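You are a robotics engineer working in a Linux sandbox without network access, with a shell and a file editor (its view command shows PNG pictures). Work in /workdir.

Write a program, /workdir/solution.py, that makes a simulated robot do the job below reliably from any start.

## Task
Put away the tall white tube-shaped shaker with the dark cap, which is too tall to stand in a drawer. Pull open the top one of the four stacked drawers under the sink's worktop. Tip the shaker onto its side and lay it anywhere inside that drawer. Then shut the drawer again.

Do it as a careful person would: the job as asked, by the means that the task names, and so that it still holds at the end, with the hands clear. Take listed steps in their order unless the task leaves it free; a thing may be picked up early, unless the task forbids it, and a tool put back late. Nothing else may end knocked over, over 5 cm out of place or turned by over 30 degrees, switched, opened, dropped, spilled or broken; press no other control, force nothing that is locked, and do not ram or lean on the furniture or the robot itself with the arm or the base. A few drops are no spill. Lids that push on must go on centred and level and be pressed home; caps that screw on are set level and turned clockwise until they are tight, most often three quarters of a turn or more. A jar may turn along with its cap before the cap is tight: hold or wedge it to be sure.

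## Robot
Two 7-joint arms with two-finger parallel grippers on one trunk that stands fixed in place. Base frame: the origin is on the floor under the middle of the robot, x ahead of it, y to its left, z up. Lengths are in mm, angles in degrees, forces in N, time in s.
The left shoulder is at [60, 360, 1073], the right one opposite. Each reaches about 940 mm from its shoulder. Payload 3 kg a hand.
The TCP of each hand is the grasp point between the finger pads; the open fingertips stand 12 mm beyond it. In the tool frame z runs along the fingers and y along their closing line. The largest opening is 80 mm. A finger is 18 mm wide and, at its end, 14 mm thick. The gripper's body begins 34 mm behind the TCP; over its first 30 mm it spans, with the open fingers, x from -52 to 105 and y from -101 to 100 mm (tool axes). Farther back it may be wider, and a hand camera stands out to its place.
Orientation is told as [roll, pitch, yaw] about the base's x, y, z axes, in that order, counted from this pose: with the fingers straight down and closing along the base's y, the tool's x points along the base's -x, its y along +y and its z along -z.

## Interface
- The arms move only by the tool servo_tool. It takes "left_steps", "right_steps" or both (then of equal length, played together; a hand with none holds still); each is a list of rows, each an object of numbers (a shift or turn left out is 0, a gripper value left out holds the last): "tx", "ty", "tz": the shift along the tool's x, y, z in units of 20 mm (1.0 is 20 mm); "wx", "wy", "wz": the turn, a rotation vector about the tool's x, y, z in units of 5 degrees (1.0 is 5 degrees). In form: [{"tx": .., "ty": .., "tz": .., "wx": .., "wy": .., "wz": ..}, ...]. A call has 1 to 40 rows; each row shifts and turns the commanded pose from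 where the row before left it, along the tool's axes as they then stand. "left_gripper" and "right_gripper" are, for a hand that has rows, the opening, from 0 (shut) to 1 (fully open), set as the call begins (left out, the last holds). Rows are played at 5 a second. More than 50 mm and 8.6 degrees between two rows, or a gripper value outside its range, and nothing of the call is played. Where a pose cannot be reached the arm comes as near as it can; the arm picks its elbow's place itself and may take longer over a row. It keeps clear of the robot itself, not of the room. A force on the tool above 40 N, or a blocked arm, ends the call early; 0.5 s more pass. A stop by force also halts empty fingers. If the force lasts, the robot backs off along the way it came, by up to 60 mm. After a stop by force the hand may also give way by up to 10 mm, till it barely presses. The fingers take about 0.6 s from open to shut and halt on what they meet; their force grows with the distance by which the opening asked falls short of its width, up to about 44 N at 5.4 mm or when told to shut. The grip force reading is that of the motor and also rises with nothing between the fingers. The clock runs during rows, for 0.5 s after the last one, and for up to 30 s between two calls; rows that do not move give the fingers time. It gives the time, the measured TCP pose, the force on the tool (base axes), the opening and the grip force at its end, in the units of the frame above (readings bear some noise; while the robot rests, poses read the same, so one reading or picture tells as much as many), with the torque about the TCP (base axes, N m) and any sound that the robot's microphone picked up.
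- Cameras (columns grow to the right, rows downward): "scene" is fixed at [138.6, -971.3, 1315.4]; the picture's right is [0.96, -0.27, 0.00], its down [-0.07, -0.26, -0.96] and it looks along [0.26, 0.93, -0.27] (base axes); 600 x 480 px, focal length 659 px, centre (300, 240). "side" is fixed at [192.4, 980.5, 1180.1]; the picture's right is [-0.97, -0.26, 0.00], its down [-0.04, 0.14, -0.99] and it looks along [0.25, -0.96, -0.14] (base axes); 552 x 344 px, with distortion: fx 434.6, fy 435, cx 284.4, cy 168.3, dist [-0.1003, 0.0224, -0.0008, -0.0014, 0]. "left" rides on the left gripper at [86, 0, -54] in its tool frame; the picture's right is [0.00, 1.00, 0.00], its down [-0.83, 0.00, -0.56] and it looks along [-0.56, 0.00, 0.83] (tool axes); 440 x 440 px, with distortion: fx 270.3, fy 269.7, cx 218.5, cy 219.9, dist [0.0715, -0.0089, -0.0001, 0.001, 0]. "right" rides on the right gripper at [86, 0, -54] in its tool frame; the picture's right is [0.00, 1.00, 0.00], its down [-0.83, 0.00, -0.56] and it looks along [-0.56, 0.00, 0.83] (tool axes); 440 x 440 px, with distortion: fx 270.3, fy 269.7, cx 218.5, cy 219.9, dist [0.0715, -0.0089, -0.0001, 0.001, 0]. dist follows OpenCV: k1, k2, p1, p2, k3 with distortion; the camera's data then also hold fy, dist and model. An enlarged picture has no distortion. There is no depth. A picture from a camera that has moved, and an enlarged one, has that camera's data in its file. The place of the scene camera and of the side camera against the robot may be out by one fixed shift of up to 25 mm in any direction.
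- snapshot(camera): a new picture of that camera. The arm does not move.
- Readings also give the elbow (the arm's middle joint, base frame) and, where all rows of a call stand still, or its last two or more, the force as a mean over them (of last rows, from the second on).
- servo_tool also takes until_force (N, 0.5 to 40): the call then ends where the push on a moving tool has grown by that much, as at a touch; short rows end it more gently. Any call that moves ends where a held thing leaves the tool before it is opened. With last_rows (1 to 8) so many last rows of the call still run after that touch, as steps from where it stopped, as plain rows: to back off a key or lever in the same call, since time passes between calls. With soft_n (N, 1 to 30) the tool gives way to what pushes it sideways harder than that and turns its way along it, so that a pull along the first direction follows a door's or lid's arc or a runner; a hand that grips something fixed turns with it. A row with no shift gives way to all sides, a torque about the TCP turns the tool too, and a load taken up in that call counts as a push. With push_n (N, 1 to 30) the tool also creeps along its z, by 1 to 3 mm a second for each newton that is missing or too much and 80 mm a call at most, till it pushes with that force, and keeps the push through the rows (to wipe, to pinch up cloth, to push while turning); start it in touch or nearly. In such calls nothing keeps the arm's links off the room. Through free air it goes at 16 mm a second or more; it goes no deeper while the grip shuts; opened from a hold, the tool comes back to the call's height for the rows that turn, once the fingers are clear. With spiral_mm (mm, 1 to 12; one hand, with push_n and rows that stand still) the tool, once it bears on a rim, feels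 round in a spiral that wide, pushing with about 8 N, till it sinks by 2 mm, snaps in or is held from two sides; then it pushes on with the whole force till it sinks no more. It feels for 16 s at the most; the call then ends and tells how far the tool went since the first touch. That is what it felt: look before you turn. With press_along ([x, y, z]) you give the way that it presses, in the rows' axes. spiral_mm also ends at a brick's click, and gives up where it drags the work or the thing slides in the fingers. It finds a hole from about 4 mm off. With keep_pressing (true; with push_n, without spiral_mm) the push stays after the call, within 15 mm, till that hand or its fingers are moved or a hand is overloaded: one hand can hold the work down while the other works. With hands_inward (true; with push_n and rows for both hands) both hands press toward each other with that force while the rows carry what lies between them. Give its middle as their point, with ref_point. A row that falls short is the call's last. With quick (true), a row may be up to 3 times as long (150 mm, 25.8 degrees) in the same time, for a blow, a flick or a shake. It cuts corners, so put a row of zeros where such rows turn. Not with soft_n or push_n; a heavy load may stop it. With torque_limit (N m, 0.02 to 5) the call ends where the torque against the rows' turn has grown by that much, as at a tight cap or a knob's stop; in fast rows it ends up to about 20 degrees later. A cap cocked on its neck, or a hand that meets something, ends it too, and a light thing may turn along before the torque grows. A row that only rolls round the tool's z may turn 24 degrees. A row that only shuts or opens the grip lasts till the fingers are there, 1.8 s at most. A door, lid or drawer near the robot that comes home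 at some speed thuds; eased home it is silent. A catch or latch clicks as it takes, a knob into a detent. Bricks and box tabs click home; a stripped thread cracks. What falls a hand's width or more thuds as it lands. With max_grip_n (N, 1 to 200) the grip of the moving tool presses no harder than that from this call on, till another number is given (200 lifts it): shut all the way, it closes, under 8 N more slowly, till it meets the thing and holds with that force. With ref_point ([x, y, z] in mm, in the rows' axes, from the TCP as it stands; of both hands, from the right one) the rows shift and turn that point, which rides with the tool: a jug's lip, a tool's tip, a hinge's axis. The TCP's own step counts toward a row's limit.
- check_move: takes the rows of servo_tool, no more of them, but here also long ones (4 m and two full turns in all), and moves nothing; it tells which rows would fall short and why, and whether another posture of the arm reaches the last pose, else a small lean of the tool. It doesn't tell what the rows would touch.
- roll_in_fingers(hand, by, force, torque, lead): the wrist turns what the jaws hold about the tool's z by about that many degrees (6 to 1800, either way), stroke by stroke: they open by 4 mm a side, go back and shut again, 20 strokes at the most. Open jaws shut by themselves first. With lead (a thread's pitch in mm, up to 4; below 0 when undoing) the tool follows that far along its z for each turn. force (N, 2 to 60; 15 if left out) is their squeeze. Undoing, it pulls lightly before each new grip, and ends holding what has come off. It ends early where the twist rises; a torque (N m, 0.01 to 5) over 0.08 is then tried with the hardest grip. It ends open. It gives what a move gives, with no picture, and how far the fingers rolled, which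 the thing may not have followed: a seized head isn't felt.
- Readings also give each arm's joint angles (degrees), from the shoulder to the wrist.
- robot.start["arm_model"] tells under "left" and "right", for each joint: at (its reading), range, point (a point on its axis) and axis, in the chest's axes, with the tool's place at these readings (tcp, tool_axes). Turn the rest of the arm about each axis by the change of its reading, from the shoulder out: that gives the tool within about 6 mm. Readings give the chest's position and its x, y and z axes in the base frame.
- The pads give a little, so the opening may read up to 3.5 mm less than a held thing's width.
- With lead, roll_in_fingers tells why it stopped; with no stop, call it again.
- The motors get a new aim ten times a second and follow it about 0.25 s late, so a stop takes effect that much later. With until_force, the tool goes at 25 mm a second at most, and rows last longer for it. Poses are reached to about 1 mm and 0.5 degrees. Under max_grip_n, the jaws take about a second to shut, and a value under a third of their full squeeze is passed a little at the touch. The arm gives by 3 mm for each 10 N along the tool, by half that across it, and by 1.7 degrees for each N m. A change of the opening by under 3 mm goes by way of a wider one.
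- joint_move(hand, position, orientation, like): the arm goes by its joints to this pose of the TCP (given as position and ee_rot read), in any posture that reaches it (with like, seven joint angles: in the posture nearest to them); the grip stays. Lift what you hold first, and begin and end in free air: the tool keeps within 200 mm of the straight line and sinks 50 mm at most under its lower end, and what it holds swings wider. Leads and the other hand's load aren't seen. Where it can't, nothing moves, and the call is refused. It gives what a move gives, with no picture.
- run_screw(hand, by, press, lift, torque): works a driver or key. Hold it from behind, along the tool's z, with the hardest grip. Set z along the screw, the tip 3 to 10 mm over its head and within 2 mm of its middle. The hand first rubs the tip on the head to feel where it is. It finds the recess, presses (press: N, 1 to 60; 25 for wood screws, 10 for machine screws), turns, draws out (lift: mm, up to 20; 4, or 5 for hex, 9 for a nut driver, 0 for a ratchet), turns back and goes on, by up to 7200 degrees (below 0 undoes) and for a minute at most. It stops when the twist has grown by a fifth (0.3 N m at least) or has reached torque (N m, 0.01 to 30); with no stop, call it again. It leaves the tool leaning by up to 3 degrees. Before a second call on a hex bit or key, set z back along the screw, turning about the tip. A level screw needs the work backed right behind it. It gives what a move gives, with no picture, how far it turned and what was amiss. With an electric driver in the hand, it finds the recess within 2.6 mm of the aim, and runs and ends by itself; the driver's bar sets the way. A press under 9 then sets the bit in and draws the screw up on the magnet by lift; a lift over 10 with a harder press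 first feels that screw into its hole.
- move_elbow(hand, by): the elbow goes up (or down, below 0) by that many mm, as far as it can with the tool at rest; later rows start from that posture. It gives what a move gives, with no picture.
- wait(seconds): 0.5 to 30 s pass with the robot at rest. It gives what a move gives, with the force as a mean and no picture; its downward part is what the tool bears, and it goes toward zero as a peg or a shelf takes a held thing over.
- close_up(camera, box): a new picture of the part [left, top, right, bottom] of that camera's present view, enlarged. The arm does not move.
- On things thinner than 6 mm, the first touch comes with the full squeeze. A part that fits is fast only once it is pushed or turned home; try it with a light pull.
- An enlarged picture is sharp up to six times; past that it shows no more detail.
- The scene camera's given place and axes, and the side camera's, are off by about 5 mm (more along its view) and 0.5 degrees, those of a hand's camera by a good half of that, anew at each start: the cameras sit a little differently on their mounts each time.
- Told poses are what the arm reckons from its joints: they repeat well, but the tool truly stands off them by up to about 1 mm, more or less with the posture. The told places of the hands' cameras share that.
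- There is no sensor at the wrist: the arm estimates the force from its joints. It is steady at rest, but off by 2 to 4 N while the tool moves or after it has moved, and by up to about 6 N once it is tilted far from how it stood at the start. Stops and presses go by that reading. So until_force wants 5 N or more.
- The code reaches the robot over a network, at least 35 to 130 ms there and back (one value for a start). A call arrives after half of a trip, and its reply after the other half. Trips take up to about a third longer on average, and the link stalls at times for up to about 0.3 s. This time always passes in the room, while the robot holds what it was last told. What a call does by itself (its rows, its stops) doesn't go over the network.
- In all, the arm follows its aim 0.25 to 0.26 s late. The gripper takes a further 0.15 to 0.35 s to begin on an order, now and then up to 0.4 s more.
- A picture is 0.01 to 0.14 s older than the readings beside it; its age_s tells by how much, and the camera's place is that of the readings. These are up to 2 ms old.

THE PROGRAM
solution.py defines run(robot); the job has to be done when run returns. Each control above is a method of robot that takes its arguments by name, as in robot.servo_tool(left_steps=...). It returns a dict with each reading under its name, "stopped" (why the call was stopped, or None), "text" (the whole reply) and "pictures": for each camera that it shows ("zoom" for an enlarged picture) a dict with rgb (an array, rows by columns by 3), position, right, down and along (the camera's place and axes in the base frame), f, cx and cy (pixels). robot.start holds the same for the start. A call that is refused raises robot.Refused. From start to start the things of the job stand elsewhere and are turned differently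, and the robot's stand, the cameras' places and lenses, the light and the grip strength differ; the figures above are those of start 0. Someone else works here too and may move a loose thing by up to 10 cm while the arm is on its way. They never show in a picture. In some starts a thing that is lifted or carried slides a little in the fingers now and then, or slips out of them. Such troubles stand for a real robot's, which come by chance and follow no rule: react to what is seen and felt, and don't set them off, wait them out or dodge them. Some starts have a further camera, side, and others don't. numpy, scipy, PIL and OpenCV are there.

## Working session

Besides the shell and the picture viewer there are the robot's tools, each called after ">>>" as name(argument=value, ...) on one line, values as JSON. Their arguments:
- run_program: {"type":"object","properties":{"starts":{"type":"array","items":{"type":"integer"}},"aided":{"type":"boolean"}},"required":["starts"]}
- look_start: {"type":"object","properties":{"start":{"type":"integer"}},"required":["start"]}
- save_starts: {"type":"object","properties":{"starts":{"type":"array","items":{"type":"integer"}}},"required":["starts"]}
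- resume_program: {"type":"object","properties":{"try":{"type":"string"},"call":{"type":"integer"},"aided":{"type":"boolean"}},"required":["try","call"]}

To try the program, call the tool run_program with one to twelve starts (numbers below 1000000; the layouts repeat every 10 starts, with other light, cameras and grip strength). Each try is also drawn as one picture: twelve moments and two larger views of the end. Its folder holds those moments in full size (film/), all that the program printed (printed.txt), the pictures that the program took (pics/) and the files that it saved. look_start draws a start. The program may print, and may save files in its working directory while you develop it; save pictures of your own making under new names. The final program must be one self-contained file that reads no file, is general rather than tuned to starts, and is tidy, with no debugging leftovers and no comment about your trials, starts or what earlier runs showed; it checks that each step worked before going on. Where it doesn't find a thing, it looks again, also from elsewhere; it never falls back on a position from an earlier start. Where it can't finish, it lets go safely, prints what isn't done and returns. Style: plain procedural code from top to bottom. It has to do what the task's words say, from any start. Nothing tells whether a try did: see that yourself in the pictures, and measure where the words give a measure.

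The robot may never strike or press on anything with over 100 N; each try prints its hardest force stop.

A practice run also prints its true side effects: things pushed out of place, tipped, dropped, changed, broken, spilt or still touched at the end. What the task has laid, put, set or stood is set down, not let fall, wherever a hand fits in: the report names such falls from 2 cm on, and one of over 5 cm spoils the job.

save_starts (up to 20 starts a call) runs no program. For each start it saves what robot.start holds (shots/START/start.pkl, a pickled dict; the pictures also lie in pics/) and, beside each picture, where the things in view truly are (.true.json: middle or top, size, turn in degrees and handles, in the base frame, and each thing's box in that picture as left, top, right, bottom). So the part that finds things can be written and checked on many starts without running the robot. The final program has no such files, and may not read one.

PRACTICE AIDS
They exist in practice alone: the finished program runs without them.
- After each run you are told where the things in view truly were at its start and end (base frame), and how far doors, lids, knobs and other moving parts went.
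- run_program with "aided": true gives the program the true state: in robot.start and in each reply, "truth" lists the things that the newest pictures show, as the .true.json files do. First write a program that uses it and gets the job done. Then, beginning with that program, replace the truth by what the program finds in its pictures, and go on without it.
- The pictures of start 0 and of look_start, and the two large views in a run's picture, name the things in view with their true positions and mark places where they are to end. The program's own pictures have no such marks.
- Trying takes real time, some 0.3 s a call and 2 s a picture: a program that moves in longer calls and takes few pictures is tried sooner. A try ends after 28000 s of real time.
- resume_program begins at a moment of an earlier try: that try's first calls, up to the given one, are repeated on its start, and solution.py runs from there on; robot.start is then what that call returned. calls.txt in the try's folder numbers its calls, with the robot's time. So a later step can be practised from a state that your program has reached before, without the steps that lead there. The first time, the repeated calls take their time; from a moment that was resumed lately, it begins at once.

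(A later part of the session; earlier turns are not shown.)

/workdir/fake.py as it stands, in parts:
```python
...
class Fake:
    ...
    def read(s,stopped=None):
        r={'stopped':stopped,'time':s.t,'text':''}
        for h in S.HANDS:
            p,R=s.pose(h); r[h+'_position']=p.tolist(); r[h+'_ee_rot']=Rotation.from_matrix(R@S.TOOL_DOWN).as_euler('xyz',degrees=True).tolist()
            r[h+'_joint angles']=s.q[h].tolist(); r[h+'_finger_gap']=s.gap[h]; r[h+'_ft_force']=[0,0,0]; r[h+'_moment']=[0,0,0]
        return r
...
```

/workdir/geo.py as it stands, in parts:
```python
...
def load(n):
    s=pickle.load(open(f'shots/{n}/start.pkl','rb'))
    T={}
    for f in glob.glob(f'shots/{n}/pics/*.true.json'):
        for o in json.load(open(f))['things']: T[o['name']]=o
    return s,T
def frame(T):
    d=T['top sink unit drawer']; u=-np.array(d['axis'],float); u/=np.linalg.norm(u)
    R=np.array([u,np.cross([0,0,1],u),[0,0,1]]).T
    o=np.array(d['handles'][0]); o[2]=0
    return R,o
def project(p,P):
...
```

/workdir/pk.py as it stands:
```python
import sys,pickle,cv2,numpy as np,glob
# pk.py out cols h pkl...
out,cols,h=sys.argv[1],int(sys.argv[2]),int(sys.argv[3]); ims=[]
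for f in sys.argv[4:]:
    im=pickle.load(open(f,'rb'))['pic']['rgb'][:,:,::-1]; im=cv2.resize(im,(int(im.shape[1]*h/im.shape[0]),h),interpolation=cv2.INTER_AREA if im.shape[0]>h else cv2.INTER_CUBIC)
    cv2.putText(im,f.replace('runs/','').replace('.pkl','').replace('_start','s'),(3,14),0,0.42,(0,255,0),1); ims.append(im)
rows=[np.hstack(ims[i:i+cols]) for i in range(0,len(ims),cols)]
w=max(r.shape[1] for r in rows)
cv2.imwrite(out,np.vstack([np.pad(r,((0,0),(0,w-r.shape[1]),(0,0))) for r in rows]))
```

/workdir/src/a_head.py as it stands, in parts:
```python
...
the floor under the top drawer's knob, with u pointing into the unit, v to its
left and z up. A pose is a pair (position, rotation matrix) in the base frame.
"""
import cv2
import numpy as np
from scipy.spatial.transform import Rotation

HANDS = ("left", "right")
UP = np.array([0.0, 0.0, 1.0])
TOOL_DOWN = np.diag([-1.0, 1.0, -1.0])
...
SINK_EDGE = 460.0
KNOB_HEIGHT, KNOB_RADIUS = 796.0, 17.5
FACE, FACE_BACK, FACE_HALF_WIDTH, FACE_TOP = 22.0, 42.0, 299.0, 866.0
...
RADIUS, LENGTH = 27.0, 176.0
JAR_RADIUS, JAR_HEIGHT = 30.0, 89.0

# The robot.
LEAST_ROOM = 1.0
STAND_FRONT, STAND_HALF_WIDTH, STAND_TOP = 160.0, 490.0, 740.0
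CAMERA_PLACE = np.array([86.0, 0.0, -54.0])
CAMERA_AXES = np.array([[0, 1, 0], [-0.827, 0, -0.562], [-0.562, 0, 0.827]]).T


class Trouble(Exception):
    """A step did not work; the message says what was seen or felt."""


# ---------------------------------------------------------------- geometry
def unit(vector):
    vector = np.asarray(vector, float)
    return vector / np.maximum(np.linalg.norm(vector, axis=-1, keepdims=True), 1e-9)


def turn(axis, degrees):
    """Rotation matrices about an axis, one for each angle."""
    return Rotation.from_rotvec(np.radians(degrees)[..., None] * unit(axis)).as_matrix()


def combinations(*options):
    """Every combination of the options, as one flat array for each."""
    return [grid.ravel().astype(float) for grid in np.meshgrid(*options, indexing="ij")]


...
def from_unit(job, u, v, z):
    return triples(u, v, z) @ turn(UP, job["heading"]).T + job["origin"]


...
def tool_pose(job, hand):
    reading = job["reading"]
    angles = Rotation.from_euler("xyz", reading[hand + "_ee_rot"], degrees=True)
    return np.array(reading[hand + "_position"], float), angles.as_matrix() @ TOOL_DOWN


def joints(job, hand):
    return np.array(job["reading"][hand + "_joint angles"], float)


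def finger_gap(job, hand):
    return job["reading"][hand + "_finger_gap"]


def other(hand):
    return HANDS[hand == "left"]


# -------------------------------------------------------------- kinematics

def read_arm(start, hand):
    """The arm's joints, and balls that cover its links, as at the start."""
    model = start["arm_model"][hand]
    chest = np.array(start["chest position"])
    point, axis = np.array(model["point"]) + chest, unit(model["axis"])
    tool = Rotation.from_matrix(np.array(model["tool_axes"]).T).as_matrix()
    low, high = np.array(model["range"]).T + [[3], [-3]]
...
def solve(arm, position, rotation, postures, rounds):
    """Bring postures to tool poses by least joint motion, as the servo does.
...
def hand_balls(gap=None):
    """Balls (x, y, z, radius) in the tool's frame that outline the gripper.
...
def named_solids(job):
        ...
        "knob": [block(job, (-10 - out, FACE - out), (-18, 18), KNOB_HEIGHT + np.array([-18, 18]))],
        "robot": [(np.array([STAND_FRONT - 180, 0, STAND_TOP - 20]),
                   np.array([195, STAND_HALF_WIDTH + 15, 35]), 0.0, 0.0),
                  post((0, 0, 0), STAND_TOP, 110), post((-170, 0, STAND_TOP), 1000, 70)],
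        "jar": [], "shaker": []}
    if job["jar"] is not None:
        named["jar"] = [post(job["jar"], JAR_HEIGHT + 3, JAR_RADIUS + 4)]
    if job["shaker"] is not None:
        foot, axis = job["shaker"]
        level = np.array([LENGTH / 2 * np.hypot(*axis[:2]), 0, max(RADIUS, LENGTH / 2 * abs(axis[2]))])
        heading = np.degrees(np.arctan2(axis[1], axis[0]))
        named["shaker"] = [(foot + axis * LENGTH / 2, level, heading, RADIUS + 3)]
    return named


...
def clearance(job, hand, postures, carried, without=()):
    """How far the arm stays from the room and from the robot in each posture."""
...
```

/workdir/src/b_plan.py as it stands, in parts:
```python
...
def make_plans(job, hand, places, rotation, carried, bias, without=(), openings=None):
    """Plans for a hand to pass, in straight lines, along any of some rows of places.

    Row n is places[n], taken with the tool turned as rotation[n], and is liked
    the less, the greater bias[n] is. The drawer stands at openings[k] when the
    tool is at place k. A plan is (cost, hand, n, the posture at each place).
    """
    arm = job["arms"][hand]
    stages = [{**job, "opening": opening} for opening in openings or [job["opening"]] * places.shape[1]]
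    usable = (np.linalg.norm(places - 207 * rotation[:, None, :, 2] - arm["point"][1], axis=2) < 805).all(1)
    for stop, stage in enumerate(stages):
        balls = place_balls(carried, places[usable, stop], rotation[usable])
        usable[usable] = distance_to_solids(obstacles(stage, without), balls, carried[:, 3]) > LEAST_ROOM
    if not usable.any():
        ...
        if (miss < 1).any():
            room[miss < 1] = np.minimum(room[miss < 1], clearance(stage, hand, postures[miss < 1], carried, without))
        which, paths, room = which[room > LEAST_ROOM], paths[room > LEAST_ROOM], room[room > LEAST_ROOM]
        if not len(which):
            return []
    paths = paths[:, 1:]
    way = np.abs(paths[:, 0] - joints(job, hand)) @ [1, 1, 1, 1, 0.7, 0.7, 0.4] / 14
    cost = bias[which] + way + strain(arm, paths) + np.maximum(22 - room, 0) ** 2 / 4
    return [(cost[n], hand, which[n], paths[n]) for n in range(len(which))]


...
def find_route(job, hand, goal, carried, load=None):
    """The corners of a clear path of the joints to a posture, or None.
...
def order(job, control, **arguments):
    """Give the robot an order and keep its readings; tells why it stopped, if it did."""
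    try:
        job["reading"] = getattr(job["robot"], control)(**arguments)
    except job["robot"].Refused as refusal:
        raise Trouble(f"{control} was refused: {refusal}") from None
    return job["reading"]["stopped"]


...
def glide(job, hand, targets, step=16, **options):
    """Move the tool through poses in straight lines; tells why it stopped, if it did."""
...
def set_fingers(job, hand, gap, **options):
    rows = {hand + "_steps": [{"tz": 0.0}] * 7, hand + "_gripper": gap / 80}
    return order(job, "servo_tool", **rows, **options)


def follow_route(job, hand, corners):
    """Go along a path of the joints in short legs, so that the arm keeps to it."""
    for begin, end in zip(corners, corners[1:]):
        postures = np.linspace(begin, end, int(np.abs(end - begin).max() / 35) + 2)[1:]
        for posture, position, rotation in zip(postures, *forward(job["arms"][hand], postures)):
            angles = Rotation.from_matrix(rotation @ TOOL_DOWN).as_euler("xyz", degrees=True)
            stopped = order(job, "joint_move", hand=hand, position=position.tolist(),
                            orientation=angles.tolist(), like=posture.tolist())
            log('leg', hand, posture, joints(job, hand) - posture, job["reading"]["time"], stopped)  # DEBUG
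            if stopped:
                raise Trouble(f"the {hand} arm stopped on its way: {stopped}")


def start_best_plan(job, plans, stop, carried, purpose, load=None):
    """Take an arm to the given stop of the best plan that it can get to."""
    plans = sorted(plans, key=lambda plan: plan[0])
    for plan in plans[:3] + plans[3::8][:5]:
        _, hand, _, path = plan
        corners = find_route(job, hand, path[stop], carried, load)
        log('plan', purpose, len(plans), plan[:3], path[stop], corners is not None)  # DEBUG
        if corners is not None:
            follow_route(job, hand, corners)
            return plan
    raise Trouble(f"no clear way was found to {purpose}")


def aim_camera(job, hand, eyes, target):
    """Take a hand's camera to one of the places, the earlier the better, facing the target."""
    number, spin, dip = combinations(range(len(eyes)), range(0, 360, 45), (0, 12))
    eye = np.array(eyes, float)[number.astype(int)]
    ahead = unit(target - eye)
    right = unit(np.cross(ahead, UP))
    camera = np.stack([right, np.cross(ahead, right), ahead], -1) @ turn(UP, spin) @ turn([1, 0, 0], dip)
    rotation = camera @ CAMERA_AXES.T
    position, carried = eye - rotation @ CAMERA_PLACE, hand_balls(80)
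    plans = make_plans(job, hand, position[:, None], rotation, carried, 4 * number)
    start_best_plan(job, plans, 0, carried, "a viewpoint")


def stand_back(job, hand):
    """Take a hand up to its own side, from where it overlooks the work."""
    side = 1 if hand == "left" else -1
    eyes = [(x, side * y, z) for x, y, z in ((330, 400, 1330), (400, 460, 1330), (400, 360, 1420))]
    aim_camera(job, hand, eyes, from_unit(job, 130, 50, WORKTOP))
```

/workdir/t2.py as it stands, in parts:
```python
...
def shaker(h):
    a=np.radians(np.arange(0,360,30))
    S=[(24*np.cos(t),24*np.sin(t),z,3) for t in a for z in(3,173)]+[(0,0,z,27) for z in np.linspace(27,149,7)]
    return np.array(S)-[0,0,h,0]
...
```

View /workdir/runs/007_start10/film.png

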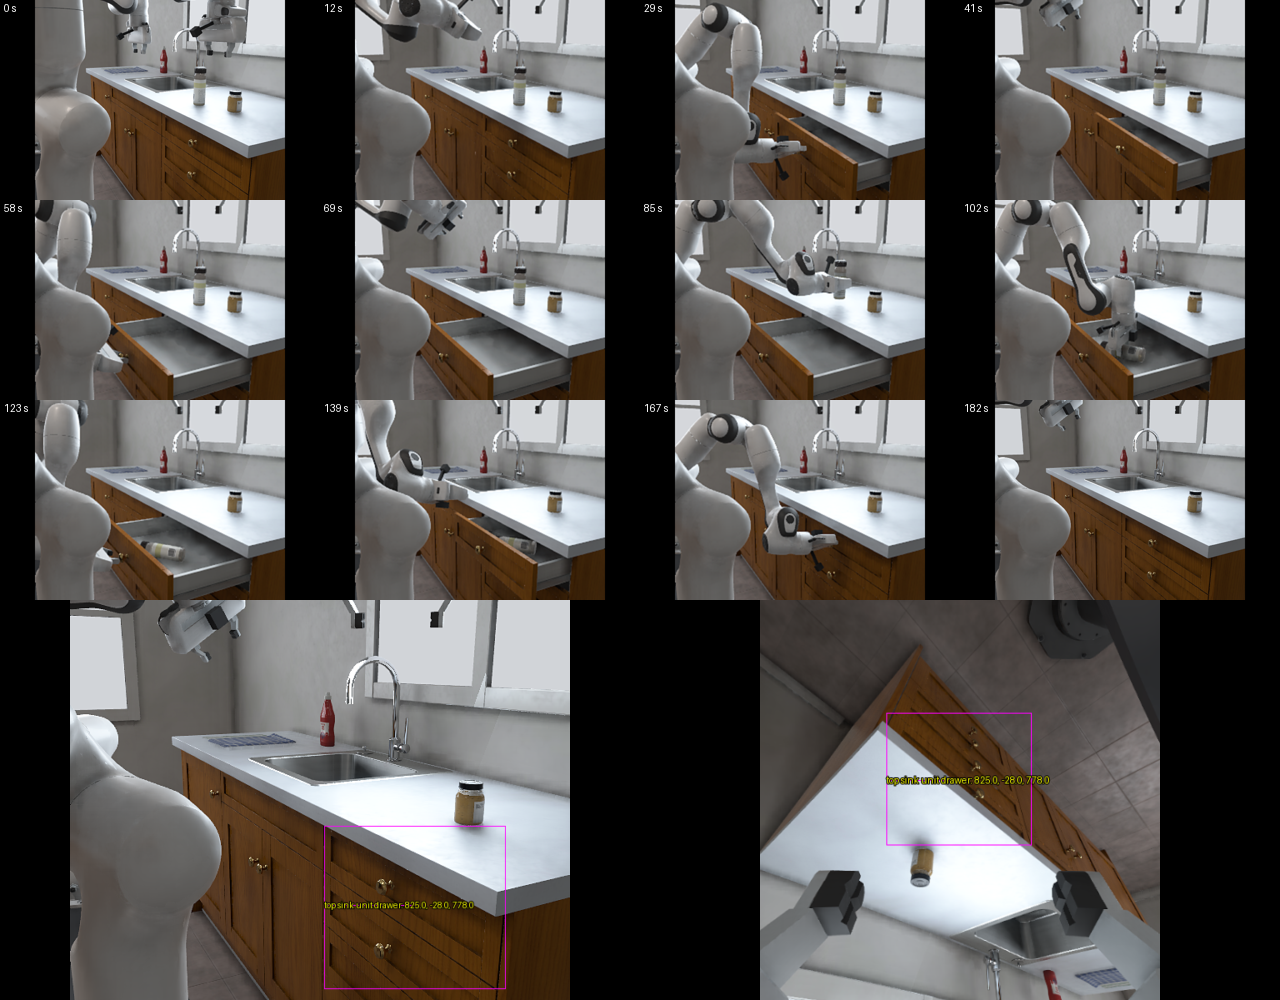

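```bash
cd /workdir && cat runs/007_start10/printed.txt | tail; cat geo.py; python3 - <<'E'
import pickle
d=pickle.load(open('runs/007_start10/07_near_left.pkl','rb')) if __import__('os').path.exists('runs/007_start10/07_near_left.pkl') else None
print(d['reading'].keys()); 
for o in d['seen']: print(o)
E
```

```text
in hand [-85.2  -0.6  10.5] [100.    0.5  -1. ] planned [-89.2   0.2   2.6] [100.  -0.  -0.]
import pickle,json,glob,numpy as np,cv2
def load(n):
    s=pickle.load(open(f'shots/{n}/start.pkl','rb'))
    T={}
    for f in glob.glob(f'shots/{n}/pics/*.true.json'):
        for o in json.load(open(f))['things']: T[o['name']]=o
    return s,T
def frame(T):
    d=T['top sink unit drawer']; u=-np.array(d['axis'],float); u/=np.linalg.norm(u)
    R=np.array([u,np.cross([0,0,1],u),[0,0,1]]).T
    o=np.array(d['handles'][0]); o[2]=0
    return R,o
def project(p,P):
    d=np.asarray(P,float)-p['position']
    z=d@p['along']; x=d@p['right']/z; y=d@p['down']/z
    k=p.get('dist')
    if k is not None:
        r2=x*x+y*y; g=1+k[0]*r2+k[1]*r2*r2
        x,y=x*g+2*k[2]*x*y+k[3]*(r2+2*x*x),y*g+k[2]*(r2+2*y*y)+2*k[3]*x*y
        z=np.where(r2>2.2,-1,z)
    uv=np.stack([p['f']*x+p['cx'],p.get('fy',p['f'])*y+p['cy']],-1)
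    uv[z<=0]=-1000
    return uv
def rect(p,P):
    uv=project(p,P).astype(np.float32)
    return cv2.remap(p['rgb'],uv[...,0],uv[...,1],cv2.INTER_LINEAR)
def loadpic(f):
    j=json.load(open(f.replace('.png','.json')))
    p={k:(np.array(v) if isinstance(v,list) else v) for k,v in j.items()}
    p['rgb']=cv2.imread(f)[:,:,::-1].copy(); return p
def grid(im,a0,a1,b0,b1,st=100):
    # columns a from a0 to a1, rows b from b0 to b1
    h,w=im.shape[:2]; im=im.copy()
    for a in range(int(np.ceil(min(a0,a1)/st))*st,int(max(a0,a1))+1,st):
        x=int(round((a-a0)/(a1-a0)*(w-1))); im[::4,x]=(0,255,0); cv2.putText(im,str(a),(x+1,10),0,0.35,(255,0,255))
    for b in range(int(np.ceil(min(b0,b1)/st))*st,int(max(b0,b1))+1,st):
        y=int(round((b-b0)/(b1-b0)*(h-1))); im[y,::4]=(0,255,0); cv2.putText(im,str(b),(1,y-1),0,0.35,(255,0,255))
    return im
dict_keys(['stopped', 'time', 'left_position', 'left_ee_rot', 'left_ft_force', 'left_moment', 'left_finger_gap', 'left_gripper_force', 'left_joint angles', 'left_elbow', 'right_position', 'right_ee_rot', 'right_ft_force', 'right_moment', 'right_finger_gap', 'right_gripper_force', 'right_joint angles', 'right_elbow', 'chest position', 'chest axes', 'truth'])
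{'name': 'top sink unit drawer', 'centre': [526.0, -28.0, 778.0], 'handles': [[295.0, -28.0, 796.0]], 'moves': 'slides', 'axis': [-1.0, 0.0, 0.0], 'now': 298.9, 'shut_open': [0.0, 475.0]}
{'name': 'garlic powder shaker', 'centre': [731.0, 117.0, 994.0], 'size': [54.0, 54.0, 168.0], 'yaw': 116.0, 'tilt': 0, 'foot_top_z': [910.0, 1078.0]}
{'name': 'top sink unit drawer inside', 'top': [592.0, -28.0, 760.0], 'size': [513.0, 486.0], 'yaw': -90.0}
{'name': 'garlic shaker cap', 'centre': [731.0, 117.0, 1071.0], 'size': [52.0, 52.0, 22.0], 'yaw': 116.0, 'tilt': 0, 'foot_top_z': [1060.0, 1082.0]}
{'name': 'garlic shaker flip lid', 'centre': [732.0, 118.0, 1084.0], 'handles': [[754.0, 129.0, 1084.0]], 'moves': 'turns', 'axis': [0.43, -0.9, 0.0], 'pivot': [709.0, 107.0, 1083.0], 'now': -0.0, 'shut_open': [0.0, 135.0]}
{'name': 'lid', 'centre': [800.0, -43.0, 993.0], 'size': [51.0, 51.0, 13.0], 'yaw': 90.0, 'tilt': 0, 'foot_top_z': [986.0, 999.0]}
{'name': 'mustard jar', 'centre': [800.0, -43.0, 953.0], 'size': [60.0, 60.0, 86.0], 'yaw': 90.0, 'tilt': 0, 'foot_top_z': [910.0, 996.0]}
{'name': 'second sink unit drawer', 'centre': [825.0, -28.0, 634.0], 'handles': [[594.0, -28.0, 652.0]], 'moves': 'slides', 'axis': [-1.0, 0.0, 0.0], 'now': 0.0, 'shut_open': [0.0, 475.0]}
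```

```bash
cd /workdir && mkdir -p old && cp -r src old/src1 && python3 - <<'E'
import re
p='src/a_head.py'; s=open(p).read()
s=s.replace('''A pose is a pair (position, rotation matrix) in the base frame.
"""
import cv2
''','''A pose is a pair (position, rotation matrix) in the base frame.
The shaker's place is a pair (middle of its foot, direction to its cap).
"""
import warnings

import cv2
''')
s=s.replace('''HANDS = ("left", "right")
''','''warnings.filterwarnings("ignore", "Gimbal lock")

TRIES = 6
HANDS = ("left", "right")
''')
s=s.replace("KNOB_HEIGHT, KNOB_RADIUS = 796.0, 17.5","KNOB_HEIGHT, KNOB_WIDTH = 796.0, 35.0")
s=s.replace('''JAR_RADIUS, JAR_HEIGHT = 30.0, 89.0
''','''JAR_RADIUS, JAR_HEIGHT = 30.0, 89.0

# How things look: zones of (colour, weights of the outline's parts, from, to, radius).
SHAKER_ZONES = (("yellow", (0.3, 0.2, 0.3, 0.2, 0), 85, 109, 27), ("dark", (0.3, 0.25, 0, 0.25, 0.2), 150, 173, 26))
JAR_ZONES = (("orange", (0.25, 0.25, 0.25, 0.25, 0), 2, 70, 30), ("dark", (0.3, 0.25, 0, 0.25, 0.2), 77, 90, 26))
KNOB_ZONES = (("brass", (0.3, 0.1, 0, 0.1, 0.5), -3, 3, 15.7),)
''')
s=s.replace('''[-0.562, 0, 0.827]]).T
''','''[-0.562, 0, 0.827]]).T
PAD_OUTLINE = ((10, 1.5, 9.3), (10, -8.4, 9.3), (10, -8.4, -6.3), (-8, -7.5, -6.3))

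# Places for the left hand's camera (mirrored for the right), each with a spot of the unit to face.
VIEWPOINTS = (((330, 400, 1330), (200, 80, 950)), ((450, 290, 1380), (250, 280, 930)),
              ((260, 290, 1400), (-60, 0, 850)), ((470, 430, 1290), (250, -120, 930)))
''')
s=s.replace('''def other(hand):
    return HANDS[hand == "left"]
''','''def other(hand):
    return HANDS[hand == "left"]


def middle_of(shaker):
    return shaker[0] + shaker[1] * LENGTH / 2


def displacement(before, after):
    """How far either end of the shaker has gone between two places."""
    return max(np.linalg.norm(after[0] - before[0] + along * (after[1] - before[1])) for along in (0, LENGTH))
''')
s=s.replace('''        foot, axis = job["shaker"]
        level =''','''        axis = job["shaker"][1]
        level =''').replace("[(foot + axis * LENGTH / 2, level, heading, RADIUS + 3)]",'[(middle_of(job["shaker"]), level, heading, RADIUS + 3)]')
open(p,'w').write(s)

p='src/b_plan.py'; s=open(p).read()
i=s.index('def aim_camera')
s=s[:i]+'''def stand_back(job, hand, viewpoint=VIEWPOINTS[0]):
    """Take a hand up to its own side, from where its camera overlooks the work."""
    eyes = (viewpoint[0] + np.array([(0, 0, 0), (70, 60, 0), (70, -40, 90)])) * (1, 1 if hand == "left" else -1, 1)
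    position, rotation = tool_pose(job, hand)
    if np.linalg.norm(position + rotation @ CAMERA_PLACE - eyes, axis=1).min() < 10:
        return
    number, spin = combinations(range(len(eyes)), range(0, 360, 30))
    eye, carried = eyes[number.astype(int)], hand_balls(80)
    ahead = unit(from_unit(job, *viewpoint[1]) - eye)
    right = unit(np.cross(ahead, UP))
    facing = np.stack([right, np.cross(ahead, right), ahead], -1) @ turn(UP, spin)
    rotation = facing @ turn([1, 0, 0], DIP) @ CAMERA_AXES.T  # keeps the fingers out of the line of sight
    plans = make_plans(job, hand, (eye - rotation @ CAMERA_PLACE)[:, None], rotation, carried, 4 * number)
    start_best_plan(job, plans, 0, carried, "a viewpoint")
'''
s=s.replace('''def follow_route(''','''def is_gripping(job, hand, width):
    return abs(finger_gap(job, hand) - width) < 8 and job["reading"][hand + "_gripper_force"] > 8


def grip(job, hand, width, **options):
    """Shut the fingers on something of this width; a jolt halts them, so they may need telling again."""
    for _ in range(4):
        if not set_fingers(job, hand, 0, **options) and is_gripping(job, hand, width):
            return
    raise Trouble(f"the fingers shut to {finger_gap(job, hand):.0f} mm, not on something {width:.0f} mm wide")


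def let_go(job, hand, gap=80, back=70):
    """Open the fingers and draw the hand straight back, as far as there is room."""
    set_fingers(job, hand, gap)
    position, rotation = tool_pose(job, hand)
    places = position - np.linspace(0, back, 8)[:, None] * rotation[:, 2]
    postures, miss = solve(job["arms"][hand], places, rotation, np.tile(joints(job, hand), (8, 1)), 8)
    room = clearance(job, hand, postures, hand_balls(), ["shaker"])
    free = np.minimum.accumulate((miss < 3) & (room > min(room[0], 0) - 8))
    glide(job, hand, [(place, rotation) for place in places[free][-1:]])


def follow_route(''')
s=s.replace('''def start_best_plan(job, plans, stop, carried, purpose, load=None):
    """Take an arm to the given stop of the best plan that it can get to."""''','''def start_best_plan(job, plans, carried, purpose, load=None):
    """Take an arm to the first place of the best plan that it can get to; gives the hand and the row."""''')
s=s.replace('''    for plan in plans[:3] + plans[3::8][:5]:
        _, hand, _, path = plan
        corners = find_route(job, hand, path[stop], carried, load)
        log('plan', purpose, len(plans), plan[:3], path[stop], corners is not None)  # DEBUG
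        if corners is not None:
            follow_route(job, hand, corners)
            return plan
''','''    for _, hand, row, posture in plans[:3] + plans[3::8][:5]:
        corners = find_route(job, hand, posture, carried, load)
        log('plan', purpose, len(plans), _, hand, row, posture, corners is not None)  # DEBUG
        if corners is not None:
            follow_route(job, hand, corners)
            return hand, row
''')
s=s.replace('start_best_plan(job, plans, 0, carried','start_best_plan(job, plans, carried')
s=s.replace("A plan is (cost, hand, n, the posture at each place).","A plan is (cost, hand, n, the posture at the first place).").replace("which[n], paths[n]) for n","which[n], paths[n, 0]) for n")
s=s.replace("            log('leg', hand, posture, joints(job, hand) - posture, job[\"reading\"][\"time\"], stopped)  # DEBUG\n","")
s=s.replace('''    return job["reading"]["stopped"]
''','''    log_order(job, control, arguments)  # DEBUG
    return job["reading"]["stopped"]
''')
open(p,'w').write(s)
E
python3 - <<'E'
import sys; sys.path.insert(0,'/workdir')
import numpy as np
from scipy.spatial.transform import Rotation as R
# which sign of dip moves the target up in the picture (away from the fingers)?
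c=R.from_rotvec([np.radians(12),0,0]).as_matrix()
print('target in camera axes (right, down, along):',np.array([0,0,1])@c)
CA=np.array([[0, 1, 0], [-0.827, 0, -0.562], [-0.562, 0, 0.827]]).T
for y in (40,54): 
    q=(np.array([0,y,0])-[86,0,-54])@CA; print('finger',q/q[2])
q=(np.array([0,0,-34])-[86,0,-54])@CA; print('palm',q/q[2])
E
```

```text
target in camera axes (right, down, along): [0.         0.20791169 0.9781476 ]
finger [0.43015378 0.43847726 1.        ]
finger [0.5807076  0.43847726 1.        ]
palm [0.         0.92307929 1.        ]
```

```bash
cd /workdir && python3 pk.py v/a.png 5 300 runs/006_start3/0[12]_survey* runs/006_start8/0[12]_survey* runs/006_start5/0[12]_survey* runs/006_start2/0[12]_survey* runs/006_start6/0[12]_survey* && python3 - <<'E'
import pickle,glob,numpy as np,sys
sys.path.insert(0,'.')
import geo
for f in sorted(glob.glob('runs/006_start[38526]/0[12]_survey*')):
    d=pickle.load(open(f,'rb')); j=d['job']; h=np.radians(j['heading']); R=np.array([[np.cos(h),-np.sin(h),0],[np.sin(h),np.cos(h),0],[0,0,1]])
    p={k:(np.array(v) if isinstance(v,list) else v) for k,v in d['pic'].items()}
    print(f,geo.project(p,(j['origin']+R@[130,50,910])[None]).round())
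E
```

```text
runs/006_start2/01_survey_left.pkl [[219. 219.]]
runs/006_start2/02_survey_right.pkl [[220. 278.]]
runs/006_start3/01_survey_left.pkl [[218. 278.]]
runs/006_start3/02_survey_right.pkl [[218. 277.]]
runs/006_start5/01_survey_left.pkl [[218. 219.]]
runs/006_start5/02_survey_right.pkl [[219. 277.]]
runs/006_start6/01_survey_left.pkl [[219. 278.]]
runs/006_start6/02_survey_right.pkl [[219. 279.]]
runs/006_start8/01_survey_left.pkl [[219. 277.]]
runs/006_start8/02_survey_right.pkl [[218. 220.]]
```

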